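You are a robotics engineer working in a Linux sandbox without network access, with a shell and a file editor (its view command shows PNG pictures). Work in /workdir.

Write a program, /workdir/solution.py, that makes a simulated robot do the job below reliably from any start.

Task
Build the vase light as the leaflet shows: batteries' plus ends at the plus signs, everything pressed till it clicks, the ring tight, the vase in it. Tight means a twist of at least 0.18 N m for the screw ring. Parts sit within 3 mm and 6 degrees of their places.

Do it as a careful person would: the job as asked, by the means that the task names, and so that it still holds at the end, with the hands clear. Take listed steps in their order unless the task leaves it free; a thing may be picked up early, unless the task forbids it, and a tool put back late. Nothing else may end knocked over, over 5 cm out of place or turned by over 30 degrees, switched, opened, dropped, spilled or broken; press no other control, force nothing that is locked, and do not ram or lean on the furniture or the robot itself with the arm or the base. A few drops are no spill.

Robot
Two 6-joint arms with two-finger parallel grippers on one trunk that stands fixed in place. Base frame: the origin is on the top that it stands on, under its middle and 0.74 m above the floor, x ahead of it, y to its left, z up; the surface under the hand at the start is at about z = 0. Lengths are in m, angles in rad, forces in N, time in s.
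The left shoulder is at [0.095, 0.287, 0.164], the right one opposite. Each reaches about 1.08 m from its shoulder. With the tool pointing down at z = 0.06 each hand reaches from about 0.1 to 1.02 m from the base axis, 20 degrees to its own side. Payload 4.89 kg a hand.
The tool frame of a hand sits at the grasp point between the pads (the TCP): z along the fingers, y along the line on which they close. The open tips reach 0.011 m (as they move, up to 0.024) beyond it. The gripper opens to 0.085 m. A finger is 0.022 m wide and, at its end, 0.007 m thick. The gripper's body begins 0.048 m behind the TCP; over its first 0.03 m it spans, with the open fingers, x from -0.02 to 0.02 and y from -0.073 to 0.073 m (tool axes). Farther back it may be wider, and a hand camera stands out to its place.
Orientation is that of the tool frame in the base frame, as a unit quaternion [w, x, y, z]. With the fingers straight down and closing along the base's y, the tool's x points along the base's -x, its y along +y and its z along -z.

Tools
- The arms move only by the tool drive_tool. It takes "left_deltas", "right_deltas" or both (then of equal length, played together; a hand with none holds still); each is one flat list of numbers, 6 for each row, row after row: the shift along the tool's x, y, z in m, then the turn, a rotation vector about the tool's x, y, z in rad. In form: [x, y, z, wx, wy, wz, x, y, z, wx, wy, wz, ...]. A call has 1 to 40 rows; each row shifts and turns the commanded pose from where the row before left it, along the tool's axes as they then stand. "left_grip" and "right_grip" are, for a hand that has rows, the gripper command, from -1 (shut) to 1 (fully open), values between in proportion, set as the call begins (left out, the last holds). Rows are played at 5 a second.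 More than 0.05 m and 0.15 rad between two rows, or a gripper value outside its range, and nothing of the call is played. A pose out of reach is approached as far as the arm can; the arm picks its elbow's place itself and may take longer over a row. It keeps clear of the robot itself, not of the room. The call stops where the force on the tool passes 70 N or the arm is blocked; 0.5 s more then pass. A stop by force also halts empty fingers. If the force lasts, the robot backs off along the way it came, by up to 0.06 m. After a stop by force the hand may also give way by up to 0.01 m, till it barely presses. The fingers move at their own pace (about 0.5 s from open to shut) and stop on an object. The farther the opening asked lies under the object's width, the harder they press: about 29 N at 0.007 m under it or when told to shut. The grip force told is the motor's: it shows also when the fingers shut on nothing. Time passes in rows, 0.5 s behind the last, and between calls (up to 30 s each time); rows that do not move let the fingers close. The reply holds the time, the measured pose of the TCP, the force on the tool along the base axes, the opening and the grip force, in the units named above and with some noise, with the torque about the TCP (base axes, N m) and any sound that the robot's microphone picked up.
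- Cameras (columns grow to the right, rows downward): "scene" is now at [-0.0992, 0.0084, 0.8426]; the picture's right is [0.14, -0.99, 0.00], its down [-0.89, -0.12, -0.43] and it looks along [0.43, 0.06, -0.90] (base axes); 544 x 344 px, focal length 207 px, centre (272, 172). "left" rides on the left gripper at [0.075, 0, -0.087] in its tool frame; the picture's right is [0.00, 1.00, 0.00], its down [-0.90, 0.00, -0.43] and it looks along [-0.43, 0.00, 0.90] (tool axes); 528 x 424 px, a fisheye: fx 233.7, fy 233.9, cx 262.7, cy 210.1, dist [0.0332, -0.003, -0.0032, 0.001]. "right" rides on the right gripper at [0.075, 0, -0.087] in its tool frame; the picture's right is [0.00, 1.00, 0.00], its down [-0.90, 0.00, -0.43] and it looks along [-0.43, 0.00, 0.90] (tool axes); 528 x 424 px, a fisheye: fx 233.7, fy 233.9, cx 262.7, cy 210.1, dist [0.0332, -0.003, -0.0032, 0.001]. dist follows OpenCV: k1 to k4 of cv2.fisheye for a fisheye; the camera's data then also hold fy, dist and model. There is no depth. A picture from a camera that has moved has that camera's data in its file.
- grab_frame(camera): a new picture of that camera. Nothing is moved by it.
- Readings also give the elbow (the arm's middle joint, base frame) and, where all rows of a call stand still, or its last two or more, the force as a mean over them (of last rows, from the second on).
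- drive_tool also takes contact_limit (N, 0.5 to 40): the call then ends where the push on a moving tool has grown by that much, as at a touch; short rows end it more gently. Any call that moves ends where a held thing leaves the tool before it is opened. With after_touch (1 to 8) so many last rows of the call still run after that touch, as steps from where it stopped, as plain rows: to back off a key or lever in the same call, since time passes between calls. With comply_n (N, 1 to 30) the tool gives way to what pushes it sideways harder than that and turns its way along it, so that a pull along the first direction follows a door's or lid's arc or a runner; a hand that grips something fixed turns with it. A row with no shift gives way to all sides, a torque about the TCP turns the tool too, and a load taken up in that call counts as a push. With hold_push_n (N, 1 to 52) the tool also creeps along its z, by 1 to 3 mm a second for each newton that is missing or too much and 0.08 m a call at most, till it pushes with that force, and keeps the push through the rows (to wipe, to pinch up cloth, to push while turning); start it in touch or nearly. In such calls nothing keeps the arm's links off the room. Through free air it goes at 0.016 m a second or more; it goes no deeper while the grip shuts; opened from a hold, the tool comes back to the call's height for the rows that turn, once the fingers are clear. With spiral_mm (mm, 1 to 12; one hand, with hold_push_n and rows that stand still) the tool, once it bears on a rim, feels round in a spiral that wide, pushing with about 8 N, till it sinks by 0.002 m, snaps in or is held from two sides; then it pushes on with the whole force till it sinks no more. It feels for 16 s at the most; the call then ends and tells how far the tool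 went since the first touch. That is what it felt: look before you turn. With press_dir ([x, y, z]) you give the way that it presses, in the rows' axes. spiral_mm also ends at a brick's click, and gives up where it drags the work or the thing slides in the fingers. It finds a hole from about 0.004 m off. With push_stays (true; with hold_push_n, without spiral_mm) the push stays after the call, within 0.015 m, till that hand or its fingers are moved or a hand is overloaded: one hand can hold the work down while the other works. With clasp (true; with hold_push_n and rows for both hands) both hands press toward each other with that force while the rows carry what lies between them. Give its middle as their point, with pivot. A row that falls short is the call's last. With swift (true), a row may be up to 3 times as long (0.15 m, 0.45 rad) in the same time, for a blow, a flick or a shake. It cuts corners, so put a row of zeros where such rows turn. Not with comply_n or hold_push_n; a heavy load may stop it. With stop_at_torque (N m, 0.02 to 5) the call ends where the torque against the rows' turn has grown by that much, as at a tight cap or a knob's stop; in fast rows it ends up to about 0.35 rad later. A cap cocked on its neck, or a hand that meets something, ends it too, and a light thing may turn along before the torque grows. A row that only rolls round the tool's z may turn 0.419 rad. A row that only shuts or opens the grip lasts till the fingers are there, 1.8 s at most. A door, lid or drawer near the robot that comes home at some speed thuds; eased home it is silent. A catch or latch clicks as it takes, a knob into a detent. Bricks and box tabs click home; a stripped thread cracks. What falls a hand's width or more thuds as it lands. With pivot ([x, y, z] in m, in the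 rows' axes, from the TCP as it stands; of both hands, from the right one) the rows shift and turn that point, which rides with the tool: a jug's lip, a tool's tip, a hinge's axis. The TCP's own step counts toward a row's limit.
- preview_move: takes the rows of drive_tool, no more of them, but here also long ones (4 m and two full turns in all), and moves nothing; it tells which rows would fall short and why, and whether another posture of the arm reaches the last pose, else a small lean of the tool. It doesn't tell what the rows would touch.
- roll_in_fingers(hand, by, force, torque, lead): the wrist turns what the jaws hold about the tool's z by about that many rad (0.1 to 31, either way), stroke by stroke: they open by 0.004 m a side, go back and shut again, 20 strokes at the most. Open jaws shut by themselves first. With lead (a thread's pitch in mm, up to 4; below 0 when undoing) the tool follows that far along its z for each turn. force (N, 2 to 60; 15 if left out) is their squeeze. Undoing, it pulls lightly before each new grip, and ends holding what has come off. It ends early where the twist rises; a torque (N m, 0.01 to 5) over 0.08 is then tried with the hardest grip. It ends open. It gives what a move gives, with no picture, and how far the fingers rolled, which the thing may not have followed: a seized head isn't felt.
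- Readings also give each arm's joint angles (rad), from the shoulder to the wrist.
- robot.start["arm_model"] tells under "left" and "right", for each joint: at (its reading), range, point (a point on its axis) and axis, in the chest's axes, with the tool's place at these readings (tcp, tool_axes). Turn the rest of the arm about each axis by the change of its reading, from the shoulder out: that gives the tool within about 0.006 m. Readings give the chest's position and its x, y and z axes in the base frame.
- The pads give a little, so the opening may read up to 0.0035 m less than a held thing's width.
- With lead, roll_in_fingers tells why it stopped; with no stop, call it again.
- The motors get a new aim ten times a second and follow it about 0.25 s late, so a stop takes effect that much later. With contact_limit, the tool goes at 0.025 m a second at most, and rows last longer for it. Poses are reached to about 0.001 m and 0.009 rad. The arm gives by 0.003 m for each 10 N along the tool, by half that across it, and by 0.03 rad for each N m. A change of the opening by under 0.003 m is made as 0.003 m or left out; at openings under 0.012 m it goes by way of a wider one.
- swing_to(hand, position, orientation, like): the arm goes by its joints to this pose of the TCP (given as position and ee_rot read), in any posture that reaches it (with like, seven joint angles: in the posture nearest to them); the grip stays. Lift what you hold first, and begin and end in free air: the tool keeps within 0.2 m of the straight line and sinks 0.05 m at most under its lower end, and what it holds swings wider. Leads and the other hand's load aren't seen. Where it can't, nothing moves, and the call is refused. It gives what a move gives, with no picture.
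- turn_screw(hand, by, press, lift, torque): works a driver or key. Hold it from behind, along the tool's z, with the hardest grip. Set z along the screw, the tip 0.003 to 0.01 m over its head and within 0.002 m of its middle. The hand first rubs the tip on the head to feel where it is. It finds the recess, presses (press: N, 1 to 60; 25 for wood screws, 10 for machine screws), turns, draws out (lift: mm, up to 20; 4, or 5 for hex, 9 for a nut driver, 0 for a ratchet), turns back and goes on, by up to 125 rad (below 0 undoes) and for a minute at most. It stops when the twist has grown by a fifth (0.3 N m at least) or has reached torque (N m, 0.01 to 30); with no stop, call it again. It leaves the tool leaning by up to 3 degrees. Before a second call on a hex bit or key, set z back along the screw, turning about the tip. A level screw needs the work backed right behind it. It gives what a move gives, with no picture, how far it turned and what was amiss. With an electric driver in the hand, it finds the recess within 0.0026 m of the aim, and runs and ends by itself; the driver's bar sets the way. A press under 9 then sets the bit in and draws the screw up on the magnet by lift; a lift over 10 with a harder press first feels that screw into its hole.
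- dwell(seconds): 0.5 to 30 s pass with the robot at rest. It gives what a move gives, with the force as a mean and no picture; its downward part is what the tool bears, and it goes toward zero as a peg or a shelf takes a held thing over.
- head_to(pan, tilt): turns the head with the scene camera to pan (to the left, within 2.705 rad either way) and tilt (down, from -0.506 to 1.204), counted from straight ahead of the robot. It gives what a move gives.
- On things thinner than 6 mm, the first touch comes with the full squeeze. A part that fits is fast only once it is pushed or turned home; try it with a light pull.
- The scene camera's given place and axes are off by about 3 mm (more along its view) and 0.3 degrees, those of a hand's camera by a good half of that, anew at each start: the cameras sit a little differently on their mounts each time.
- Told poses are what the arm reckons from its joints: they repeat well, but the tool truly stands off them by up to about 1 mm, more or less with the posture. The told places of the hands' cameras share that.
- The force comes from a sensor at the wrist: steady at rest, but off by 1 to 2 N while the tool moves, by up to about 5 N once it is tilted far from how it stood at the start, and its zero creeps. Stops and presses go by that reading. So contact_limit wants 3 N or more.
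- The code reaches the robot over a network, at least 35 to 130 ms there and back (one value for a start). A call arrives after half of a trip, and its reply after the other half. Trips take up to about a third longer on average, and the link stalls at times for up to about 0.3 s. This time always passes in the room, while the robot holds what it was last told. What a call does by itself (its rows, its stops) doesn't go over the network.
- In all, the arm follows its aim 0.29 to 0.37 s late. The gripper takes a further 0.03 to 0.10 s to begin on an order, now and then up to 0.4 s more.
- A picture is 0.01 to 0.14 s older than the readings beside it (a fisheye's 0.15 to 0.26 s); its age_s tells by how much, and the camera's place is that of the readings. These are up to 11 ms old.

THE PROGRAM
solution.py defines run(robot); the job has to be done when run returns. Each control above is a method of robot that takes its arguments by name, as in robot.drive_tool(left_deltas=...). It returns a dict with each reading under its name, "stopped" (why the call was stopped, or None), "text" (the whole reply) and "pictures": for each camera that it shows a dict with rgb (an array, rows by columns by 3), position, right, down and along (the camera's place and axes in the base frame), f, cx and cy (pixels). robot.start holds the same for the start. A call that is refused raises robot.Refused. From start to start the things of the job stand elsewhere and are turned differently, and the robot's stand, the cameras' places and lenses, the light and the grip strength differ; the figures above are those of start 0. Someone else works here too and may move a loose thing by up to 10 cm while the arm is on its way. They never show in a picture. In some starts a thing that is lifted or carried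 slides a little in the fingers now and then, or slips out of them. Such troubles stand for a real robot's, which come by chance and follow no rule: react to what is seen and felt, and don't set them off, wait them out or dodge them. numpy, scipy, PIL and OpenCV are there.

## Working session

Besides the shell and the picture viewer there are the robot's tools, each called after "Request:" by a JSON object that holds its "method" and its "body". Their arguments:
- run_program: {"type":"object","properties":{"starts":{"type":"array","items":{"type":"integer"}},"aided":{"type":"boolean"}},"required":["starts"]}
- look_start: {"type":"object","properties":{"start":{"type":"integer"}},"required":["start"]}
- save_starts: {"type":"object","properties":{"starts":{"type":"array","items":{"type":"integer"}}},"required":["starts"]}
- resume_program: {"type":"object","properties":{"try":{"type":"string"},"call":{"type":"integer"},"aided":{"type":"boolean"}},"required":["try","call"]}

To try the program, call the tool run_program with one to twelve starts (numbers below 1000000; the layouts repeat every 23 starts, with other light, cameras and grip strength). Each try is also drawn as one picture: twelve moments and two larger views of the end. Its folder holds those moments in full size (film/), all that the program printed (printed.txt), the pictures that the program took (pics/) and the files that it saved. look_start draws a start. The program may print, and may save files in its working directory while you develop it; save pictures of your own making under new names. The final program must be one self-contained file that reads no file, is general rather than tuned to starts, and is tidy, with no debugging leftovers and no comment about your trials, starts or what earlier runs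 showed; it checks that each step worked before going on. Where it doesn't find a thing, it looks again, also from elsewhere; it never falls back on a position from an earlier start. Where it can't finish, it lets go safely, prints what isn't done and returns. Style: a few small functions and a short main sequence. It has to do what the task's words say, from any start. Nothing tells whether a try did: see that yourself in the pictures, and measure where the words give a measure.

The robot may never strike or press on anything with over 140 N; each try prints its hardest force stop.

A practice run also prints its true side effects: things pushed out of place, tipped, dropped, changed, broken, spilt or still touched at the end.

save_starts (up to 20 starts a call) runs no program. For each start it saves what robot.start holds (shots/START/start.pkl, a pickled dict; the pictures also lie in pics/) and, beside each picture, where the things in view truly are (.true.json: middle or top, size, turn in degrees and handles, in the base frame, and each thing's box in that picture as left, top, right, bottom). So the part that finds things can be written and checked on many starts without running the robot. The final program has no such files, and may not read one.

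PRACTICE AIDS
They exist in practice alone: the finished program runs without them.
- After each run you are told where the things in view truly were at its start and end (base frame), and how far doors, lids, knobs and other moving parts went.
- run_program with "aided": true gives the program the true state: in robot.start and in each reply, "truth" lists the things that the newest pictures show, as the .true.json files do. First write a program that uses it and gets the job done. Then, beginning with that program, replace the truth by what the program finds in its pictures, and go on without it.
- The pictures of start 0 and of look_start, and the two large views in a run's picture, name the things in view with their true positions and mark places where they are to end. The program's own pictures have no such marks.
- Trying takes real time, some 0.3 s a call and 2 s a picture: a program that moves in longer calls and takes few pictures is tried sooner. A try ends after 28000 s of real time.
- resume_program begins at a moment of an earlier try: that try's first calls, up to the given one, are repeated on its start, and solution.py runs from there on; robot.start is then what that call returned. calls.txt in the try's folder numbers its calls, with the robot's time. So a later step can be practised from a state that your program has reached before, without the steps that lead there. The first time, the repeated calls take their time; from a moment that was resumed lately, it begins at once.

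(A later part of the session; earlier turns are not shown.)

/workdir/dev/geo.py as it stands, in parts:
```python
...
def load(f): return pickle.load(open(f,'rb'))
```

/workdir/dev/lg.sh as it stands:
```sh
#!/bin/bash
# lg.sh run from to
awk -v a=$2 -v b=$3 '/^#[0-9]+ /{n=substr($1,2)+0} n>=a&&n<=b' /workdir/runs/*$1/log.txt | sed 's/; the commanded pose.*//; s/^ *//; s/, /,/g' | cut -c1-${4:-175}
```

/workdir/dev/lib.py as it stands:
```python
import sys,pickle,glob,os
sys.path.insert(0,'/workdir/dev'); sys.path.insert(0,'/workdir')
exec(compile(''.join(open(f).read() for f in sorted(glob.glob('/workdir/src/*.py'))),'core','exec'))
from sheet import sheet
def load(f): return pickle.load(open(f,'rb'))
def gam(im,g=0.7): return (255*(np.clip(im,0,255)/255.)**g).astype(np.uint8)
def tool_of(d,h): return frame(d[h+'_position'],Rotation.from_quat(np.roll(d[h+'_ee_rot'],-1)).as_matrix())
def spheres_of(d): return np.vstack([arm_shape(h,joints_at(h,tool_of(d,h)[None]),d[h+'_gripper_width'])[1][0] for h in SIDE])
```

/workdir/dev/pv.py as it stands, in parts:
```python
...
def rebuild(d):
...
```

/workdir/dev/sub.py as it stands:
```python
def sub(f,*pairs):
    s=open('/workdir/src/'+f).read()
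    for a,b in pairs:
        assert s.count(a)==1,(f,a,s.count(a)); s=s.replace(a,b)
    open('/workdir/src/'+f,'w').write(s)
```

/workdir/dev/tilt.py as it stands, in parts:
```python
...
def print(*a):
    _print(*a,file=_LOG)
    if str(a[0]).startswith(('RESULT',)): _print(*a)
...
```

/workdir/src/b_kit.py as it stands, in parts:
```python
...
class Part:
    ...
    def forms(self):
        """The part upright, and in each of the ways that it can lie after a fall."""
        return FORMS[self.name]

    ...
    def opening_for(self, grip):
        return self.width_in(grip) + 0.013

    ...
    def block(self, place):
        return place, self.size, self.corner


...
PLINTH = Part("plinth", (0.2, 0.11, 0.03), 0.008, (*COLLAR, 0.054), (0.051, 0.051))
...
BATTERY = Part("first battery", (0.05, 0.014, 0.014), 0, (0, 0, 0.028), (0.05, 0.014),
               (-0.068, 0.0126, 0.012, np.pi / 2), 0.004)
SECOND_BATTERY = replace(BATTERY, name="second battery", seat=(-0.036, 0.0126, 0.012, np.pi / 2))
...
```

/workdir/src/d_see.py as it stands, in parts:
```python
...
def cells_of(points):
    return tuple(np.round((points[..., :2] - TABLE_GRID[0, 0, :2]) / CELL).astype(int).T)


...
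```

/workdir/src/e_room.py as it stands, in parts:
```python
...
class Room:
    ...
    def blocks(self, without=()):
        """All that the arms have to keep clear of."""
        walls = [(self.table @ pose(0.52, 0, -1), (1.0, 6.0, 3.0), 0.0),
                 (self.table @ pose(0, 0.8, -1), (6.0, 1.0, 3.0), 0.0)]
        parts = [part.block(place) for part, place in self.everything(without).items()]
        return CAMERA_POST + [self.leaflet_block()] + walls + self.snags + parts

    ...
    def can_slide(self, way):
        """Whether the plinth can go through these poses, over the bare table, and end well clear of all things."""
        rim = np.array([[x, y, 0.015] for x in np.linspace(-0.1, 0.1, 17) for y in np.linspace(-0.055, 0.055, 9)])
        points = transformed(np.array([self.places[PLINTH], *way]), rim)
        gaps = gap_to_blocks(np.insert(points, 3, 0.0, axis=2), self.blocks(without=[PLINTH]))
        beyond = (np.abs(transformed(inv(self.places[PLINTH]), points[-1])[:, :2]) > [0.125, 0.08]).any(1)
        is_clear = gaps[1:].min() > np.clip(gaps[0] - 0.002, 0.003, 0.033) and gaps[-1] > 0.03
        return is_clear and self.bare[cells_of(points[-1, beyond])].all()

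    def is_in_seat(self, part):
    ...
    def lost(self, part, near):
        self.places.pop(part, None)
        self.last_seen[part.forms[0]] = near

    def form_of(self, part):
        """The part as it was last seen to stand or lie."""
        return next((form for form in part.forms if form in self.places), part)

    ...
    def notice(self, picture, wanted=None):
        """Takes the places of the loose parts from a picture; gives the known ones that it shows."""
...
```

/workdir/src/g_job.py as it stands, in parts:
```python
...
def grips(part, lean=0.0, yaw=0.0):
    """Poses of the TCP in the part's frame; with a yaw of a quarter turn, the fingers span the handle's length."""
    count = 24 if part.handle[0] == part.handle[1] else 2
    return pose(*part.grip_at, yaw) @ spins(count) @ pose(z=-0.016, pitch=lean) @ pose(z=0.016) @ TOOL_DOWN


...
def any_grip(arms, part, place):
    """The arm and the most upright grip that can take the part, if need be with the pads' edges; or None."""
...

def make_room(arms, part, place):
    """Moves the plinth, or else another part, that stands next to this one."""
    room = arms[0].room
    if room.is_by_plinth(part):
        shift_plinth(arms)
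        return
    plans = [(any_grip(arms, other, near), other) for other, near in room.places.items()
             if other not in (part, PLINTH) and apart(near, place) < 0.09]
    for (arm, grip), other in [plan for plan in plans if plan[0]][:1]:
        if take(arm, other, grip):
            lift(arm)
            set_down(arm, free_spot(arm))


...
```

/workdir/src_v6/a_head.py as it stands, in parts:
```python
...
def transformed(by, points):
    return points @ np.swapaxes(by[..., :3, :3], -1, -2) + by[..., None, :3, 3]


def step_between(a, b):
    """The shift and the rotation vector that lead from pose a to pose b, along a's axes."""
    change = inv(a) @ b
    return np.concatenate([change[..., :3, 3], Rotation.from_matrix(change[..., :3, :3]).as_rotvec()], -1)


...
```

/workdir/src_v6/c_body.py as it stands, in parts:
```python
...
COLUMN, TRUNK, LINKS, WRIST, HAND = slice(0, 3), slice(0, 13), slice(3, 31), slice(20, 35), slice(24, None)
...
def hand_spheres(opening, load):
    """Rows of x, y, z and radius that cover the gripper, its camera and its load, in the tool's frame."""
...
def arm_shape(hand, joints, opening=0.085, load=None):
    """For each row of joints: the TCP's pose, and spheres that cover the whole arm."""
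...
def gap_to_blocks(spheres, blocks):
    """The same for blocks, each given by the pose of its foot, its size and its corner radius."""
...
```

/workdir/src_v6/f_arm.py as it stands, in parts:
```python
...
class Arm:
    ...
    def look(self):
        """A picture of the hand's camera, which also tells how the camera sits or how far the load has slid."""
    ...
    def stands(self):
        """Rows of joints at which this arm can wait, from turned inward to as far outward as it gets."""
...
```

```bash
cd /workdir; cat src/d_see.py
```

```text
# ---------------------------------------------------------------------------- how things look

# The middle and the spread of each colour, as logarithms of brightness, red/green and green/blue over the table's.
COLOURS = {"wood": ((-0.1, 0.0, 0.0), (0.3, 0.035, 0.05)),
           "walnut": ((-0.6, 0.06, -0.11), (0.35, 0.05, 0.055)),
           "grey": ((-0.5, -0.17, -0.29), (0.7, 0.06, 0.08)),
           "slate": ((-0.9, -0.17, -0.31), (0.3, 0.05, 0.07)),
           "dark": ((-0.8, -0.05, -0.1), (0.35, 0.2, 0.25)),
           "shade": ((-0.3, -0.14, -0.24), (0.2, 0.05, 0.07)),
           "white": ((0.35, -0.15, -0.27), (0.25, 0.04, 0.06)),
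           "cream": ((0.25, -0.11, -0.17), (0.18, 0.03, 0.045)),
           "yellow": ((0.34, 0.01, 0.8), (0.2, 0.06, 0.35)),
           "brass": ((-0.35, 0.12, 0.85), (0.5, 0.07, 0.32)),
           "orange": ((-0.08, 0.43, 0.62), (0.25, 0.13, 0.42)),
           "pale": ((0.05, -0.1, -0.2), (0.35, 0.05, 0.06)),
           "moss": ((-0.55, -0.75, 0.05), (0.5, 0.3, 0.15)),
           "green": ((-0.3, -0.85, -0.05), (0.5, 0.25, 0.15))}


def slab(length, width, corner, *heights, at=(0, 0)):
    """Points round a rectangle with rounded corners, at each of the heights."""
    angles = (np.arange(48) + 0.5) * np.pi / 24
    ways = np.c_[np.cos(angles), np.sin(angles)]
    outline = corner * ways + np.sign(ways) * [length / 2 - corner, width / 2 - corner] + at
    return np.vstack([np.insert(outline, 2, z, axis=1) for z in heights])


def lathe(*profile, at=(0, 0)):
    """Points on a round body, given by pairs of radius and height."""
    return np.vstack([slab(2 * radius, 2 * radius, radius, z, at=at) for radius, z in profile])


def block_solid(foot, size, corner, margin=0.0):
    return transformed(foot, slab(size[0] + margin, size[1] + margin, corner, *np.linspace(-margin, size[2], 5)))


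def rod(start, end, above=0.0045):
    """A stretch of a battery, without the underside that its holder hides."""
    points = transformed(pose(z=0.007, pitch=np.pi / 2), lathe((0.0069, start), (0.0069, end)))
    return points[points[:, 2] > above]


VASE_BODY = lathe((0.0222, 0.016), (0.0262, 0.028), (0.0282, 0.04), (0.0277, 0.048), (0.0245, 0.06), (0.0186, 0.075),
                  (0.012, 0.099))
# A shape is a list of convex solids, each with its colour if it has a sure one.
SHAPES = {
    "plinth": [("walnut", slab(0.1992, 0.1096, 0.008, 0.0, 0.029)),
               ("grey", slab(*BAY_SIZE[:2], 0, 0.029, at=BAY)),
               (None, lathe((0.0229, 0.029), (0.0229, 0.0402), at=COLLAR)),
               (None, lathe((0.0172, 0.0402), at=COLLAR))],
    "battery": [("green", rod(-0.0244, 0.0085)), ("white", rod(0.0085, 0.0228))],
    "cover": [("slate", slab(0.0854, 0.0608, 0.004, 0.0052))],
    "puck": [("white", lathe((0.0158, 0.021))), ("yellow", lathe((0.0067, 0.0228)))],
    "cap": [("white", lathe((0.0204, 0.0), (0.0204, 0.014)))],
    "ring": [("brass", lathe((0.0272, 0.0), (0.0272, 0.0316))), (None, lathe((0.0134, 0.0225)))],
    "knob": [("cream", lathe((0.0109, 0.0), (0.0108, 0.0119), (0.0086, 0.0148)))],
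    "vase": [("orange", VASE_BODY)],
}
# Where a part looks different after a fall: by its kind and by how it is tipped.
SHAPES |= {
    ("cover", 2): [("slate", slab(0.0854, 0.0608, 0.004, 0.0045))],
    ("puck", 1): [("grey", lathe((0.0158, 0.0), (0.0158, 0.021)))],
    ("puck", 2): [("grey", lathe((0.0158, 0.0)))],
    ("cap", 2): [("shade", lathe((0.0204, 0.0), (0.0204, 0.014)))],
    ("ring", 1): SHAPES["ring"][:1],
    ("knob", 2): SHAPES["knob"] + [("dark", lathe((0.0031, 0.0)))],
}
SHAPES |= {("battery", slope): [("moss", rod(-0.0244, 0.0085, 0)),
                                ("pale" if slope > 0 else "white", rod(0.0085, 0.0228, 0))] for slope in SLOPES}
# What a match with the upturned shape counts against one with the upright shape, which has the same outline.
UPTURNED_WEIGHT = {"puck": 0.85, "cap": 1.7, "ring": 1.03, "knob": 2.4}
OPEN_FINGERS = [np.vstack([slab(0.0198, 0.0068, 0, -0.0261, 0.0098, at=(0, side * 0.0453)),
                           [[0.0099, side * 0.0535, z] for z in (-0.0261, -0.0037)]]) for side in (-1, 1)]
BALL = lathe(*[(np.cos(angle), np.sin(angle)) for angle in np.linspace(-1.4, 1.4, 9)])[::3]


def gripper_solids(opening):
    fingers = [slab(0.025, 0.15, 0, -0.05, 0.024, at=(0, side * (opening / 2 + 0.0745))) for side in (-1, 1)]
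    return [slab(0.044, 0.2, 0, -0.06, -0.047), *fingers]


def solids_of(part):
    solids = SHAPES.get((part.kind, part.tipped), SHAPES[part.kind])
    return [(colour, transformed(turned_up(part, part.forms[0]), points)) for colour, points in solids]


def shapes_of(part, fitted=()):
    """The solids of a part, and those of each part fitted on it."""
    placed = [(part, pose())] + [(other, pose(*other.seat)) for other in fitted if other.kind != "battery"]
    return [[transformed(place, points) for _, points in solids_of(each)] for each, place in placed]


@cache
def marks_of(part):
    """For each of a part's colours, points that show it from above; the last ones lie on the table round it."""
    solids = solids_of(part)
    height = solids[0][1][:, 2].max()
    margin = 0.004 + 0.35 * height
    spots = RANDOM.uniform(-1, 1, (30000, 2)) * (np.array(part.size[:2]) / 2 + 2 * margin)
    sides = [ConvexHull(points[:, :2]).equations.T for _, points in solids]
    inside = np.array([-(np.insert(spots, 2, 1, axis=1) @ lines).max(1) for lines in sides])
    marks = [(colour, spots[(inside[k] > 0.002) & (inside[k + 1:] < -0.003).all(0)], np.percentile(points[:, 2], 75))
             for k, (colour, points) in enumerate(solids) if colour]
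    marks.append(("wood", spots[abs(inside.max(0) + margin) < 0.001], height / 2))
    return [(colour, np.insert(chosen[:40], 2, z, axis=1)) for colour, chosen, z in marks]


# ---------------------------------------------------------------------------- pictures

CELL = 0.005
TABLE_GRID = np.insert(np.dstack(np.mgrid[-0.5:1.1:CELL, -1.0:1.3:CELL]), 2, 0.0, axis=2)


def cells_of(points):
    return tuple(np.round((points[..., :2] - TABLE_GRID[0, 0, :2]) / CELL).astype(int).T)


def blurred(image, sigma):
    return cv2.GaussianBlur(image.astype(np.float32), (0, 0), sigma)


def told_camera(shot):
    axes = np.array([shot["right"], shot["down"], shot["along"]]).T
    return frame(shot["position"], Rotation.from_matrix(axes).as_matrix())


class Picture:
    """One picture, with the camera's pose and a mask of the pixels that none of the screening solids covers."""

    def __init__(self, shot, camera, screens=()):
        self.shot, self.camera = shot, camera
        self.rgb = blurred(shot["rgb"], 0.7)
        rows, columns = np.indices(self.rgb.shape[:2])
        self.open = np.float32(np.hypot(columns - shot["cx"], rows - shot["cy"]) < (255 if "dist" in shot else np.inf))
        for points in screens:
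            self.hide(self.open, points)

    def pixels(self, points):
        x, y, z = np.moveaxis(transformed(inv(self.camera), points), -1, 0)
        shot = self.shot
        if "dist" in shot:
            angle = np.minimum(np.arctan2(np.hypot(x, y), z), 1.7)
            scale = angle * np.polyval([*shot["dist"][::-1], 1], angle ** 2) / (np.hypot(x, y) + 1e-12)
        else:
            scale = 1 / np.maximum(z, 0.01)
        focal = [shot["f"], shot.get("fy", shot["f"])]
        return np.stack([x * scale, y * scale], -1) * focal + [shot["cx"] - 0.5, shot["cy"] - 0.5]

    def at_height(self, place, height):
        """The pose, moved along the line of sight to this height."""
        sight = (place - self.camera)[:3, 3]
        return pose(*sight[:2] * (height - place[2, 3]) / sight[2], height - place[2, 3]) @ place

    def sample(self, image, points):
        """The image's values where these points (rows by columns by 3) appear; 0 outside of it."""
        return cv2.remap(image, self.pixels(points).astype(np.float32), None, cv2.INTER_LINEAR)

    def outline(self, points):
        """Points on a convex solid, a few pixels apart, that make its outline in this picture."""
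        sights = points - self.camera[:3, 3]
        middle = (sights / norm(sights, axis=1)[:, None]).mean(0)
        flat = sights @ np.linalg.svd(middle[None])[2][1:].T / np.maximum(sights @ middle, 1e-4)[:, None]
        hull = cv2.convexHull(np.float32(flat), returnPoints=False)[:, 0]
        corners = points[np.append(hull, hull[0])]
        along = np.append(0, np.cumsum(norm(np.diff(self.pixels(corners), axis=0), axis=1)))
        stops = np.linspace(0, along[-1], int(np.clip(along[-1] / 3, 16, 300)), endpoint=False)
        return np.stack([np.interp(stops, along, axis) for axis in corners.T], -1)

    def hide(self, mask, points):
        points = points[transformed(inv(self.camera), points)[:, 2] > 0.01]
        if len(points) > 8:
            cv2.fillPoly(mask, [np.int32(np.round(self.pixels(self.outline(points)).clip(-5000, 5000)))], 0)

    def without(self, solids):
        """The same picture with these solids screening it, too."""
        other = copy(self)
        other.open = self.open.copy()
        for points in solids:
            self.hide(other.open, points)
        return other

    @cached_property
    def shows(self):
        """For each colour, how well each pixel agrees with it; light and cast are taken from the bare table nearby."""
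        red, green, blue = np.log(blurred(self.shot["rgb"], 1.0) + 4).transpose(2, 0, 1)
        colour = np.dstack([(red + green) / 2, red - green, green - blue])
        nearby = norm(TABLE_GRID - self.camera[:3, 3] * [1, 1, 0], axis=2) < 0.2 + 0.6 * self.camera[2, 3]
        below = self.sample(colour, TABLE_GRID)[nearby & (self.sample(self.open, TABLE_GRID) == 1)]
        warm = below[below[:, 1:].sum(1) > np.percentile(below[:, 1:].sum(1), 80) - 0.15]
        local = typical = np.median(warm[warm[:, 0] > np.percentile(warm[:, 0], 70) - 0.4], axis=0)
        for spread in ([0.6, 0.1, 0.13], [0.35, 0.08, 0.11]):
            wood = (norm((colour - local) / spread, axis=2) < 1) * self.open
            weighted = np.dstack([colour, self.open]) * wood[..., None]
            small = cv2.resize(weighted, None, fx=0.125, fy=0.125, interpolation=cv2.INTER_AREA)
            small = blurred(small, 2.5) + 0.05 * blurred(small, 8) + 1e-4 * np.append(typical, 1)
            local = cv2.resize(small[..., :3] / small[..., 3:], wood.shape[::-1])
        return {name: np.float32(1 / (1 + (norm((colour - local - middle) / spread, axis=2) / 2) ** 6))
                for name, (middle, spread) in COLOURS.items()}

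    def map_of(self, colour, height=0.0):
        return self.sample(self.shows[colour] * self.open, TABLE_GRID + height * UP)

    def likeness(self, marks, places):
        """How well the picture agrees with the marks at each pose, from 0 to 1; what is hidden counts half."""
        scores = []
        for colour, points in marks:
            image = np.dstack([self.shows[colour] * self.open, self.open])
            shown, free = np.vstack([self.sample(image, transformed(some, points)).mean(1)
                                     for some in np.array_split(places, len(places) // 20000 + 1)]).T
            scores.append((shown + 0.04) / (free + 0.08))
        return np.prod(scores, 0) ** (1 / len(marks))

    def in_view(self, part, place):
        """The share of the part's marks that are open to view, if the camera looks down on it."""
        marks = transformed(place, np.vstack([points for _, points in marks_at(part, place[2, 3])]))
        return self.sample(self.open, marks[None]).mean() * (apart(place, self.camera) < self.camera[2, 3])

    def centred(self, colour, points, place, steps):
        """The pose, one of the steps away, at which the solid's outline best fences in its colour."""
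        image = self.shows[colour] * self.open
        rim = transformed(inv(place), self.outline(transformed(place, points)))
        outward = 0.003 * (rim - points.mean(0)) / norm(rim - points.mean(0), axis=1)[:, None]
        inner, outer = (self.sample(image, transformed(place @ steps, rim + way * outward)).mean(1) for way in (-1, 1))
        return place @ steps[np.argmax(inner - outer > (inner - outer).max() - 0.01)]

    def edges_near(self, points, free, reach):
        """For a solid's outline where it is free: rows of its point, the edge's pixel, normal and steepness."""
        ring = self.outline(points)
        at = self.pixels(ring)
        normals = (np.roll(at, 1, 0) - np.roll(at, -1, 0))[:, ::-1] * [1, -1]
        normals /= norm(normals, axis=1)[:, None] + 1e-9
        offsets = np.arange(-reach, reach + 0.1, 0.2)
        across = (at[:, None] + offsets[:, None] * normals[:, None]).T[::-1]
        profile = np.stack([map_coordinates(self.rgb[..., c], across, prefilter=False) for c in range(3)], -1)
        slope = np.gradient(profile, offsets, axis=0)
        change = np.dstack([np.cross(profile, slope) / norm(profile.mean(0) + 1, axis=1)[:, None], 0.2 * slope])
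        steep = norm(np.roll(change, 1, 1) + change + np.roll(change, -1, 1), axis=2)   # hue counts, shading hardly
        best = offsets[np.argmax(steep * np.exp(-0.1 * (offsets[:, None] / reach) ** 2), 0)]
        at_foot = ring[:, 2] < points[:, 2].min() + 0.1 * np.ptp(points[:, 2]) - 1e-4   # shadows blur the edge there
        rows = np.c_[ring, at + best[:, None] * normals, normals, steep.max(0) * (abs(best) < reach - 0.1)]
        return rows[~at_foot & map_coordinates(free, across, order=0).all(0)]

    def match_edges(self, shapes, place, reach):
        """The same for shapes at this pose, of which the later ones hide the earlier ones."""
        free, found = self.open.copy(), []
        for shape in reversed(shapes):
            found += [self.edges_near(transformed(place, points), free, reach) for points in shape]
            self.hide(free, transformed(place, np.vstack(shape)))
        return np.vstack(found)

    def fit(self, shapes, place, give):
        """Steps the pose, each way by about give, till the outlines lie on edges; also gives the share that does."""
        ways = np.diag(give)[np.array(give) > 0]
        values, unit = np.zeros(len(ways)), np.eye(len(ways))
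        for reach in (7, 4, 2):
            matched_at = stepped(place, values @ ways)
            edges = self.match_edges(shapes, matched_at, reach)
            is_edge = edges[:, 7] > 2

            def misses(values):
                points = transformed(stepped(place, values @ ways) @ inv(matched_at), edges[:, :3])
                return ((self.pixels(points) - edges[:, 3:5]) * edges[:, 5:7]).sum(1)

            slopes = np.array([misses(values + 0.01 * one) - misses(values) for one in unit]) / 0.01
            for _ in range(5):
                miss = misses(values)
                weighted = slopes * is_edge / (1 + (4 * miss / reach) ** 2)
                values = values - np.linalg.solve(weighted @ slopes.T + unit, weighted @ miss + values)
        return stepped(place, values @ ways), (is_edge & (abs(misses(values)) < 1)).sum() / max(len(edges), 12)


@cache
def nudges(turn):
    """Small steps on the table, the smallest first."""
    shifts = np.linspace(-0.012, 0.012, 11)
    yaws = np.unique(np.linspace(-turn, turn, 7))
    grid = sorted(product(shifts, shifts, yaws), key=lambda step: norm(np.multiply(step, [1, 1, 0.05])))
    return np.array([pose(x, y, yaw=yaw) for x, y, yaw in grid])


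def candidates(spots, turns):
    return (frame(spots, np.tile(np.eye(3), (len(spots), 1, 1)))[:, None] @ turns).reshape(-1, 4, 4)


def sureness(find):
    return find[0]


def marks_at(part, height):
    if part.leans:
        return [(colour, transformed(turned_up(part, BATTERY), points))
                for (colour, _), (_, points) in zip(solids_of(part), marks_of(BATTERY))]
    return marks_of(part)[:-1] if height > ON_PLINTH else marks_of(part)


def find_part(picture, part, guess, fitted=()):
    """How sure the picture is, from 0 to 1, that the part stands near the guess, and its pose there."""
    shapes, marks = shapes_of(part, fitted), marks_at(part, guess[2, 3])
    raised, turn = guess[2, 3] > ON_PLINTH and not part.leans, 0 if part.is_round else 0.12
    finds = []
    for place in (guess.copy(), picture.centred(*solids_of(part)[0], guess, nudges(turn))):
        if part in (BATTERY, SECOND_BATTERY) and not raised and picture.camera[2, 3] < 0.2:     # in its holder or not
            height = picture.fit(shapes, place, [0.004, 0.004, 0.004, 0, 0, turn])[0][2, 3]
            place[2, 3] = IN_HOLDER * (height > IN_HOLDER / 2)
        place, support = picture.fit(shapes, place, [0.004, 0.004, 0.003 * raised, 0, 0, turn])
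        finds.append((support * picture.likeness(marks, place[None])[0], place))
    return max(finds, key=sureness)


def find_form(picture, part, guesses):
    """Like find_part, from close above, for a part that may lie any way up; also gives its form."""
    if part.kind == "cover":
        return find_cover(picture, guesses[0])
    finds = [(*find_part(picture, form, guess @ turn), form)
             for guess in guesses for form in part.forms for turn in spins(1 if form.is_round else 12)]
    return max(finds, key=lambda find: find[0] * UPTURNED_WEIGHT[part.kind] ** (find[2].tipped == 2)
               + 0.04 * (find[2] == part and abs(step_between(guesses[0], find[1])[5]) < 1))


def find_cover(picture, guess):
    """The same for the cover, which may also lean on something; its upper side is told by the handle's shadow."""
    give = [0.004, 0.004, 0.006, 0.15, 0.15, 0.12]
    fits = [picture.fit(shapes_of(COVER), picture.at_height(guess, height), give) for height in (0, 0.015, 0.03)]
    place, sure = picture.fit(shapes_of(COVER), max(fits, key=lambda fit: fit[1])[0], give)
    face = transformed(place, np.insert(np.dstack(np.mgrid[-0.03:0.03:0.001, -0.02:0.02:0.001]), 2, 0.005, axis=2))
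    light = np.log(picture.sample(picture.rgb, face).sum(2) + 1)
    sure *= picture.likeness(marks_of(COVER)[:1], place[None])[0]
    contrast = np.std((blurred(light, 1.5) - blurred(light, 4))[5:-5, 5:-5])
    form = COVER.forms[0 if contrast > 0.022 else 1]
    place = place @ pose(z=-0.009 * (form != COVER))
    if not is_aslant(place):
        place = pose(*place[:2, 3], place[2, 3] * (place[2, 3] > 0.004), np.arctan2(place[1, 0], place[0, 0]))
    return sure, place, form


def best_guess(picture, part, height, taken):
    """Where at this height under the camera, outside of the taken blocks, the part's colours show best; or None."""
    marks = marks_at(part, height)
    shown = blurred(picture.map_of(marks[0][0], height + marks[0][1][:, 2].mean()), 0.2 * part.size[1] / CELL) > 0.25
    lies_on = "walnut" if height > ON_PLINTH else "wood"
    ground = blurred(picture.map_of(lies_on, height), 0.6 * part.size[0] / CELL) > 0.2
    steeply = norm(TABLE_GRID[..., :2] - picture.camera[:2, 3], axis=2) < 0.9 * picture.camera[2, 3]
    stride = 1 if part.size[0] < 0.06 else 2
    spots = TABLE_GRID[::stride, ::stride][(shown & ground & steeply)[::stride, ::stride]] + height * UP
    spots = spots[gap_to_blocks(np.insert(spots + 0.005 * UP, 3, 0, axis=1)[:, None], taken) > 0.003]
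    if len(spots):
        tries = candidates(spots, spins(1 if part.is_round else 36))
        scores = picture.likeness(marks, tries)
        if scores.max() > 0.5:
            return tries[scores.argmax()]
    return None


def find_load(picture, part, tool, held):
    """The pose of a held part in the tool's frame, now that it may have slid down or, if it is the vase, tipped."""
    shapes = [[transformed(held, points) for points in shapes_of(part)[0]]]
    slides = np.arange(part.grip_at[2], part.size[2] + FINGERTIPS - 0.004, 0.005) - held[2, 3]
    fits = [picture.fit(shapes, tool @ pose(z=z), [0.0005, 0, 0.004, 0.04 * (part == VASE), 0, 0]) for z in slides]
    moved, support = max(fits, key=lambda fit: fit[1] - 0.1 * (abs(step_between(tool, fit[0])[2]) > 0.0025))
    step = step_between(tool, moved)
    return stepped(pose(), step * (abs(step) > [1, 1, 0.0025, 0.012, 1, 1]) * (support > 0.58)) @ held


def find_table(picture):
    """The pose of the table's far left corner; x points away from the robot, y to the left."""
    wood = np.uint8(picture.map_of("wood") > 0.5)
    wood = cv2.morphologyEx(cv2.medianBlur(wood, 3), cv2.MORPH_OPEN, np.ones((9, 9), np.uint8))
    _, labels, stats, _ = cv2.connectedComponentsWithStats(wood)
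    points = TABLE_GRID[(stats[labels, cv2.CC_STAT_AREA] > 800) & (wood > 0)][::5, :2]
    if len(points) < 1000:
        raise Trouble("the table is not seen")
    yaws = np.radians(np.arange(-70, 70, 0.5))
    yaw = yaws[np.argmin([np.ptp(points @ [np.cos(yaw), np.sin(yaw)]) for yaw in yaws])]
    return pose(yaw=yaw) @ pose(*(points @ pose(yaw=yaw)[:2, :2]).max(0))


def find_leaflet(picture, table):
    """The pose of the middle of the leaflet's foot, x pointing to its back."""
    def on_sheet(across, up):
        return transformed(LEAFLET_LEAN, np.array([[0, y, z] for y in across for z in up]))

    along = np.linspace(-0.2, 0.2, 30)
    marks = [("white", on_sheet(along, [0.01])), ("white", on_sheet([-0.203, 0.203], np.linspace(0.01, 0.2, 12))),
             ("wood", on_sheet(along, [-0.015])), ("wood", on_sheet([-0.226, 0.226], np.linspace(-0.01, 0.06, 8)))]
    at_foot = (blurred(picture.map_of("white"), 3) > 0.15) & (blurred(picture.map_of("wood"), 3) > 0.2)
    turns = np.array([frame([0, 0, 0], table[:3, :3]) @ pose(yaw=yaw) for yaw in np.linspace(-0.5, 0.5, 21)])
    tries = candidates(TABLE_GRID[::2, ::2][at_foot[::2, ::2]], turns)
    scores = picture.likeness(marks, tries)
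    if scores.max() < 0.5:
        raise Trouble("the leaflet is not seen")
    return tries[scores.argmax()]


def find_mount(shot, told):
    """How sure the picture is of where the open fingers show, and from that the camera's pose in the tool's frame."""
    picture = Picture(shot, np.eye(4))
    fingers = [transformed(inv(told), points) for points in OPEN_FINGERS]
    fits = [picture.fit([fingers], pose(0, y, z), [0.001, 0.001, 0.002, 0.002, 0.002, 0.002])
            for y, z in [(0, 0), (-0.002, 0), (0.002, 0), (0, -0.003), (0, 0.003)]]
    step, support = max(fits, key=lambda fit: fit[1])
    return support, told @ inv(step)
```

```bash
cd /workdir/dev; export OMP_NUM_THREADS=1 OPENBLAS_NUM_THREADS=1; cat > /tmp/t1.py <<'E'
from pv import *
d=load('/workdir/runs/057_start339/p027.pkl'); room,arm=rebuild(d)
arms=room.arms; arms[0].other,arms[1].other=arms[1],arms[0]
for p,pl in room.places.items(): room.first_seen[p.forms[0]]=pl
room.first_seen[BATTERY]=room.places[SECOND_BATTERY]
for a in arms: a.retreat = arm_shape(a.hand, a.stands()[-1:])[1][0, TRUNK] if setattr(a,'retreat',np.array([[9,9,9,.1]])) is None else None
P=arm.look(); room.notice(P)
part=room.form_of(BATTERY); place=room.places[part]; pl=room.places[PLINTH]
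print(part.tipped, step_between(pl,place).round(3))
for p,q in room.places.items(): print(p.name, step_between(pl,q)[[0,1,5]].round(3))
print(any_grip(arms,part,place))
for lean in (0,.2,.35,.5,.7):
  for yaw in (0,np.pi/2):
    tools=np.concatenate([grips(part,a*lean,yaw) for a in (-1,1)])
    T=place@tools
    sp=transformed(T,hand_spheres(part.opening_for(tools[0]),None)[:,:3]); sp=np.dstack([sp,np.tile(hand_spheres(.02,None)[:,3],(len(T),1))])
    print(lean,round(yaw,1),gap_to_blocks(sp,[PLINTH.block(pl)]).round(4),gap_to_blocks(sp,room.blocks(without=[part,PLINTH])).round(4))
cv2.imwrite('/tmp/a.png',cv2.resize(gam(P.shot['rgb'])[:,:,::-1],None,fx=2,fy=2))
E
PYTHONPATH=. python3 /tmp/t1.py
```

```text
Traceback (most recent call last):
  File "/tmp/t1.py", line 1, in <module>
    from pv import *
  File "/workdir/dev/pv.py", line 2, in <module>
    from data import *
  File "/workdir/dev/data.py", line 1, in <module>
    from lib import *
  File "/workdir/dev/lib.py", line 3, in <module>
    exec(compile(''.join(open(f).read() for f in sorted(glob.glob('/workdir/src/*.py'))),'core','exec'))
    ~~~~^^^^^^^^^^^^^^^^^^^^^^^^^^^^^^^^^^^^^^^^^^^^^^^^^^^^^^^^^^^^^^^^^^^^^^^^^^^^^^^^^^^^^^^^^^^^^^^^
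  File "core", line 14, in <module>
ModuleNotFoundError: No module named 'cv2'
```

View /tmp/a.png

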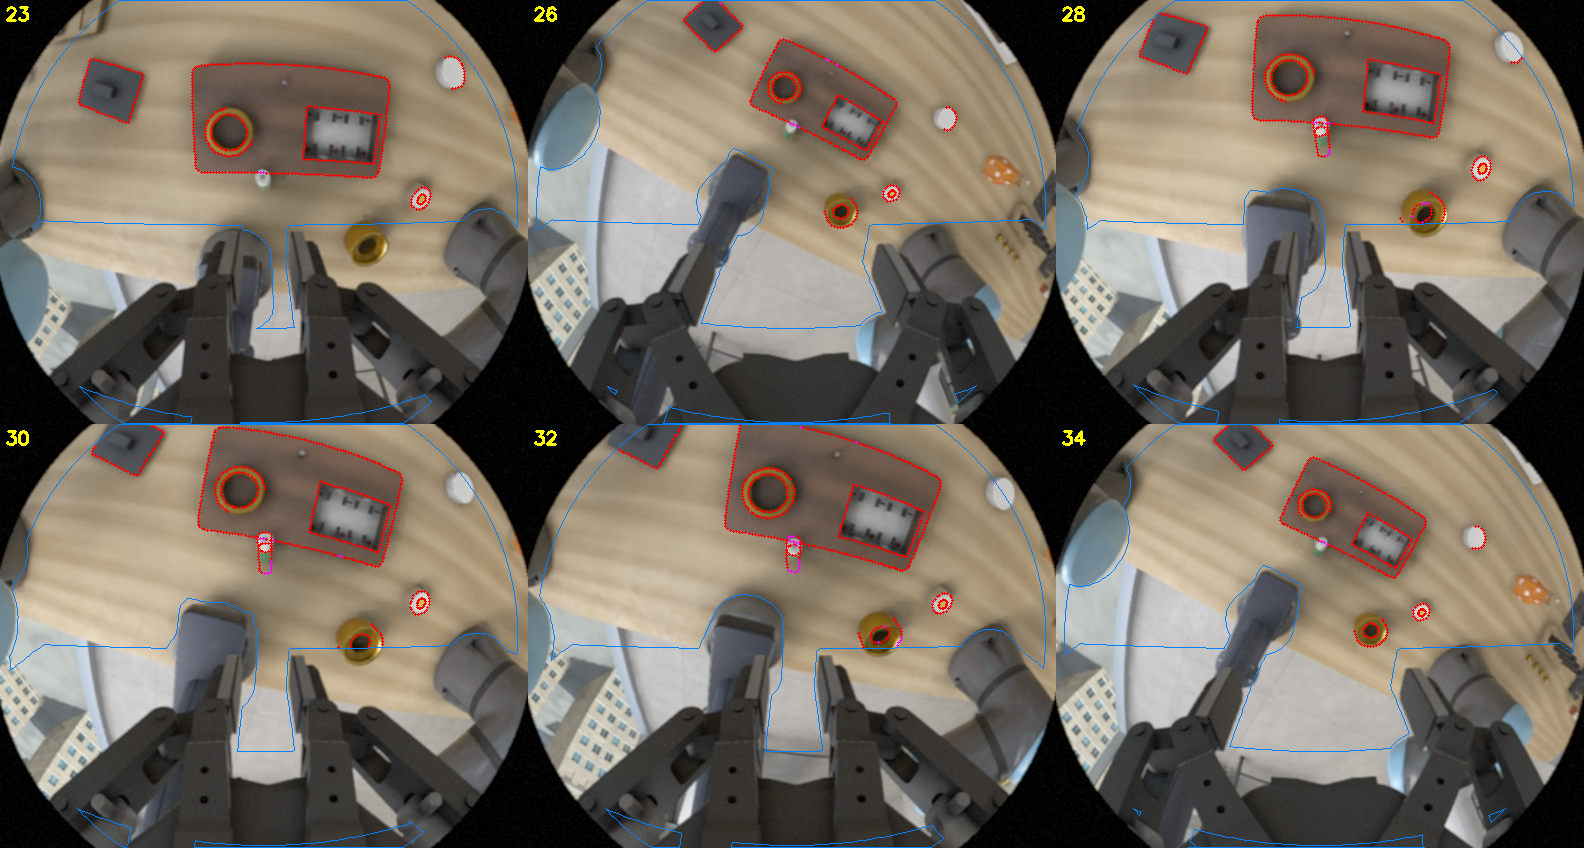

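```bash
cd /workdir/dev; export OMP_NUM_THREADS=1 OPENBLAS_NUM_THREADS=1; cp /tmp/t1.py t1.py; python3 t1.py
```

```text
Traceback (most recent call last):
  File "/workdir/dev/t1.py", line 8, in <module>
    part=room.form_of(BATTERY); place=room.places[part]; pl=room.places[PLINTH]
                                      ~~~~~~~~~~~^^^^^^
KeyError: Part(name='first battery', size=(0.05, 0.014, 0.014), corner=0, grip_at=(0, 0, 0.028), handle=(0.05, 0.014), seat=(-0.068, 0.0126, 0.012, 1.5707963267948966), rests=0.004, tipped=0)
```

```bash
cd /workdir/dev; export OMP_NUM_THREADS=1 OPENBLAS_NUM_THREADS=1; sed -i 's/^P=arm.look(); room.notice(P)/room.bare[:]=True; P=arm.look(); room.notice(P)/' t1.py; python3 t1.py
```

```text
0.6 [-0.02  0.06  0.    0.    0.    2.23]
plinth [-0.  0.  0.]
battery cover [-0.2   0.21  1.42]
second battery [-0.12  0.32  0.78]
diffuser cap [ 0.2  -0.03  1.66]
dimmer knob [-0.24  0.34  1.66]
vase [ 0.33 -0.04  1.66]
screw ring [ 0.26 -0.12  1.66]
lamp puck [ 0.4  -0.14  1.66]
first battery [-0.02  0.06  2.23]
None
0 0 [-0.01 -0.01 -0.01 -0.01] [0.17 0.14 0.17 0.14]
0 1.6 [-0.01 -0.01 -0.01 -0.01] [0.13 0.13 0.13 0.13]
0.2 0 [-0.01 -0.01 -0.01 -0.01] [0.15 0.11 0.15 0.16]
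0.2 1.6 [-0.01 -0.01 -0.01 -0.01] [0.14 0.13 0.13 0.14]
0.35 0 [-0.01 -0.01 -0.01 -0.01] [0.13 0.09 0.13 0.17]
0.35 1.6 [-0.01 -0.01 -0.01 -0.01] [0.14 0.12 0.12 0.14]
0.5 0 [-0.01 -0.01 -0.01 -0.01] [0.12 0.08 0.12 0.15]
0.5 1.6 [-0.01 -0.01 -0.01 -0.01] [0.12 0.12 0.12 0.14]
0.7 0 [-0.01 -0.01 -0.01 -0.01] [0.1  0.05 0.09 0.13]
0.7 1.6 [-0.01 -0.01 -0.01 -0.01] [0.1  0.11 0.11 0.13]
```

```bash
cd /workdir; bash dev/lg.sh 057_start335 128 141 230 | head -50; bash dev/lg.sh 057_start322 199 206 200 | head -24
```

```text
#128 pic left first battery ['home_in','come_over','take']
seen pli(-0.5 0.7 0.4d) bat(1.7 1.2 0.5d) bat(1.0 -1.1 -179.2d)
#129 t228 l move<home_in<come_over n5 [0.3864,0.3454,0.0929] F [-0.3,0.6,0.5] w 0.0277 0.0
#130 pic left first battery ['home_in','come_over','take']
seen pli(-0.9 0.3 0.2d) bat(0.3 -1.1 -179.8d)
#131 t230 l move<home_in<come_over n3 [0.3937,0.3842,0.0877] F [-0.2,-0.1,0.1] w 0.0277 0.1
#132 t231 l grasp<take<fetch n1 [0.3937,0.3841,0.0877] F [0.0,-0.1,0.3] w 0.0205 0.1
#133 t233 l move<settle<grasp n3 [0.3941,0.3835,0.0758] F [-0.2,1.0,0.6] w 0.0205 0.1
#134 t236 l feel<lower<grasp n16 [0.3947,0.3836,0.0438] F [-0.4,0.4,1.1] w 0.0205 0.1 stopped in row 14 (left hand): the force on the tool changed by as much as was asked
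#135 t237 l feel<lower<grasp n5 [0.3947,0.3835,0.0438] F [-0.1,0.6,1.2] w 0.0205 0.0 stopped in row 3 (left hand): the force on the tool changed by as much as was asked
#136 t238 l grasp<take<fetch n1 [0.3946,0.3835,0.0446] F [-0.5,0.3,0.4] w 0.0205 0.2
#137 t239 l grasp<take<fetch n1 [0.3946,0.3838,0.0501] F [0.2,0.4,5.6] w 0.0 22.1 stops so far: 1,the hardest at 70 N stopped in row 1 (left hand): the force on the tool passed its limit at 70 N (the readings are from after the st
first battery: the first battery is not in the fingers
#138 t240 l rise<back_off<get n6 [0.3942,0.3835,0.1259] F [-0.3,0.4,-0.2] w 0.0 26.2 stops so far: 1,the hardest at 70 N stopped in row 3 (left hand): the held thing left the tool
#139 t243 l travel<look_at<search n8 [0.3948,0.3432,0.3602] F [-0.1,0.3,-0.3] w 0.0853 0.0 stops so far: 1,the hardest at 70 N
#140 pic left first battery ['look_at','search','get']
seen pli(-0.6 1.9 0.3d) cov(3.4 0.7 -0.4d) bat(2.2 1.7 -0.7d) kno(0.5 1.6) vas(1.0 -2.7) puc(-1.7 -2.0) cap(1.7 1.9) bat+NEW[0.396 0.384 0.022](0.6 -1.6 -178.9d)
#141 t246 l travel<home_in<come_over n6 [0.3876,0.3448,0.1995] F [-0.2,0.2,0.3] w 0.0274 0.1 stops so far: 1,the hardest at 70 N
#199 t363 l  n2 [0.1992,0.1054,0.0584] F [0.6,-0.3,0.4] w 0.026 0.2
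#200 t365 l move n6 [0.1986,0.1052,0.1779] F [0.4,-0.5,-0.5] w 0.026 0.1
#201 pic left second battery []
#202 t367 l rise<back_off<get n3 [0.1986,0.1054,0.1988] F [0.0,0.2,-0.4] w 0.026 0.0
#203 t369 l travel<look_at<search n5 [0.1638,0.0849,0.2985] F [0.3,-0.2,-0.7] w 0.0852 0.1
#204 pic left second battery ['look_at','search','get']
seen cov(-1.0 -1.5 180.0d) puc(-0.6 -0.3) cap(0.6 -0.2) kno(-0.9 0.7) vas(0.7 1.1) rin(-0.1 0.1) pli(-0.4 -0.1 -0.6d) bat-0.6+NEW[0.204 0.109 0.   ](0.3 0.5 -35.0d)
second battery: the second battery has fallen over
second battery: the plinth stands where the hands can't work on it
second battery: the plinth stands where the hands can't work on it
second battery: the plinth stands where the hands can't work on it
second battery: the plinth stands where the hands can't work on it
second battery: the plinth stands where the hands can't work on it
second battery: the plinth stands where the hands can't work on it
second battery: the plinth stands where the hands can't work on it
second battery: the plinth stands where the hands can't work on it
second battery: the plinth stands where the hands can't work on it
second battery: the plinth stands where the hands can't work on it
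second battery: the plinth stands where the hands can't work on it
RESULT: out16@24:0/32 out51@62:2/34 in42@102:2/51 True out53@201:FAIL/3
cpu 72.8
```

```bash
cd /workdir/dev; cat > /tmp/e.py <<'E'
import sys; sys.path.insert(0,'/workdir/dev')
from sub import sub
sub('e_room.py',("""        gaps = gap_to_blocks(np.insert(points, 3, 0.0, axis=2), self.blocks(without=[PLINTH]))
        beyond = (np.abs(transformed(inv(self.places[PLINTH]), points[-1])[:, :2]) > [0.125, 0.08]).any(1)
        is_clear = gaps[1:].min() > np.clip(gaps[0] - 0.002, 0.003, 0.033) and gaps[-1] > 0.03
        return is_clear and self.bare[cells_of(points[-1, beyond])].all()
""","""        balls, leaning = np.insert(points, 3, 0.0, axis=2), [part for part in self.places if part.leans]
        gaps = gap_to_blocks(balls, self.blocks(without=[PLINTH, *leaning]))
        beyond = (np.abs(transformed(inv(self.places[PLINTH]), points[-1])[:, :2]) > [0.125, 0.08]).any(1)
        return (gaps[1:].min() > np.clip(gaps[0] - 0.002, 0.003, 0.033)
                and gap_to_blocks(balls[-1:], self.blocks(without=[PLINTH]))[0] > 0.03
                and self.bare[cells_of(points[-1, beyond])].all())
"""))
sub('g_job.py',("""        make_room(arms, part, place)
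        arms[0].room.lost(part, place)
""","""        try:
            make_room(arms, part, place)
        finally:
            arms[0].room.lost(part, place)
"""))
E
python3 /tmp/e.py; cd ..; bash dev/build.sh tilt; diff <(cat src_v6/*.py) <(cat src/*.py) | head -150
```

```text
1769 solution.py
102a103,106
>     def leans(self):
>         return 0 < abs(self.tipped) < 1
> 
>     @property
147,148c151,155
< FORMS = {part.name: [part] for part in (PLINTH, BATTERY, SECOND_BATTERY)}
< FORMS |= {part.name: [part, tipped(part, 1), tipped(part, 2)] for part in (PUCK, CAP, RING, KNOB)}
---
> FORMS = {part.name: [part, tipped(part, 1), tipped(part, 2)] for part in (PUCK, CAP, RING, KNOB)}
> SLOPES = (0.42, 0.6, -0.42, -0.6)    # in quarter turns, at which a fallen battery may lean on the plinth
> FORMS |= {part.name: [part] + [replace(part, size=(0.044, 0.014, 0.044), grip_at=(0, 0, 0.035), tipped=slope)
>                                for slope in SLOPES] for part in (BATTERY, SECOND_BATTERY)}
> FORMS[PLINTH.name] = [PLINTH]
275a283,284
>            "pale": ((0.05, -0.1, -0.2), (0.35, 0.05, 0.06)),
>            "moss": ((-0.55, -0.75, 0.05), (0.5, 0.3, 0.15)),
296,297c305,306
< def rod(start, end):
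<     """The upper half of a stretch of a battery."""
---
> def rod(start, end, above=0.0045):
>     """A stretch of a battery, without the underside that its holder hides."""
299c308
<     return points[points[:, 2] > 0.0045]
---
>     return points[points[:, 2] > above]
326a336,337
> SHAPES |= {("battery", slope): [("moss", rod(-0.0244, 0.0085, 0)),
>                                 ("pale" if slope > 0 else "white", rod(0.0085, 0.0228, 0))] for slope in SLOPES}
546a558,560
>     if part.leans:
>         return [(colour, transformed(turned_up(part, BATTERY), points))
>                 for (colour, _), (_, points) in zip(solids_of(part), marks_of(BATTERY))]
553c567
<     raised, turn = guess[2, 3] > ON_PLINTH, 0 if part.is_round else 0.12
---
>     raised, turn = guess[2, 3] > ON_PLINTH and not part.leans, 0 if part.is_round else 0.12
556c570
<         if part.kind == "battery" and not raised and picture.camera[2, 3] < 0.2:  # in its holder, or on the table
---
>         if part in (BATTERY, SECOND_BATTERY) and not raised and picture.camera[2, 3] < 0.2:     # in its holder or not
593c607
<     shown = blurred(picture.map_of(marks[0][0], height + marks[0][1][0, 2]), 0.2 * part.size[1] / CELL) > 0.25
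---
>     shown = blurred(picture.map_of(marks[0][0], height + marks[0][1][:, 2].mean()), 0.2 * part.size[1] / CELL) > 0.25
685a700,704
>     def everything(self, without=()):
>         """The poses of the loose and the fitted parts; leaving out the plinth also leaves out what is fitted on it."""
>         places = {part: place for part, place in self.places.items() if part not in without}
>         return places | {part: part.on(places[PLINTH]) for part in self.fitted if PLINTH in places}
> 
687c706
<         """All that the arms have to keep clear of; leaving out the plinth also leaves out what is fitted on it."""
---
>         """All that the arms have to keep clear of."""
690,693c709
<         places = {part: place for part, place in self.places.items() if part not in without}
<         if PLINTH in places:
<             places.update({part: part.on(places[PLINTH]) for part in self.fitted})
<         parts = [part.block(place) for part, place in places.items()]
---
>         parts = [part.block(place) for part, place in self.everything(without).items()]
717c733,734
<         gaps = gap_to_blocks(np.insert(points, 3, 0.0, axis=2), self.blocks(without=[PLINTH]))
---
>         balls, leaning = np.insert(points, 3, 0.0, axis=2), [part for part in self.places if part.leans]
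>         gaps = gap_to_blocks(balls, self.blocks(without=[PLINTH, *leaning]))
719,720c736,738
<         is_clear = gaps[1:].min() > np.clip(gaps[0] - 0.002, 0.003, 0.033) and gaps[-1] > 0.03
<         return is_clear and self.bare[cells_of(points[-1, beyond])].all()
---
>         return (gaps[1:].min() > np.clip(gaps[0] - 0.002, 0.003, 0.033)
>                 and gap_to_blocks(balls[-1:], self.blocks(without=[PLINTH]))[0] > 0.03
>                 and self.bare[cells_of(points[-1, beyond])].all())
741c759
<         return is_on_holder or is_aslant(self.places[part])
---
>         return is_on_holder or part.leans or is_aslant(self.places[part])
762,765c780,784
<         """The picture, but if it is for the plinth, without what lies loose on it."""
<         on_it = [block_solid(*other.block(place), margin=0.004)
<                  for other, place in self.places.items() if place[2, 3] > ON_PLINTH]
<         return picture.without(on_it) if part == PLINTH and on_it else picture
---
>         """The picture; for the plinth without what lies loose on it, for a leaning battery without the other one."""
>         screens = [block_solid(*other.block(place), margin=0.004) for other, place in self.everything().items()
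>                    if part == PLINTH and other in self.places and place[2, 3] > ON_PLINTH
>                    or part.leans and other.kind == "battery" and other not in part.forms]
>         return picture.without(screens) if screens else picture
774a794,795
>         if part.leans and not is_over(place, (plinth, np.add(PLINTH.size, 0.06), 0.0)):
>             return False
791c812,813
<         guesses = [best_guess(self.view_of(picture, part), part, height, self.blocks(without=part.forms))]
---
>         picture = self.view_of(picture, part)
>         guesses = [best_guess(picture, part, height, self.blocks(without=part.forms))]
797c819
<             on_it = best_guess(picture, part, 0.022 if is_battery else 0.03, taken)
---
>             on_it = best_guess(picture, part, 0.01 if part.leans else 0.022 if is_battery else 0.03, taken)
861c883
<         if part not in self.notice(picture, part):
---
>         if part not in self.notice(picture, part) and not (closely and part.leans):     # it may show only its end
1377c1399
<     goal = spot @ inv(arm.held)
---
>     part, goal = arm.load, spot @ inv(arm.held)
1383,1384c1405,1406
<         arm.room.snags.append(arm.load.block(spot))
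<         raise Trouble(f"something is in the way under the {arm.load.name}")
---
>         arm.room.snags.append(part.block(spot))
>         raise Trouble(f"something is in the way under the {part.name}")
1387,1388c1409,1410
<     if LEANING_COVER in arm.room.places:
<         arm.room.lost(LEANING_COVER, spot)
---
>     if part.leans:      # it has tipped over
>         arm.room.lost(part, spot)
1420,1421c1442,1445
<         make_room(arms, part, place)
<         arms[0].room.lost(part, place)
---
>         try:
>             make_room(arms, part, place)
>         finally:
>             arms[0].room.lost(part, place)
1433c1457
<     """Looks closely at a fallen part and turns it up by a quarter turn; if there is no room, lays it elsewhere."""
---
>     """Looks closely at a fallen part and turns it up by a quarter turn; if it can't, lays it elsewhere."""
```

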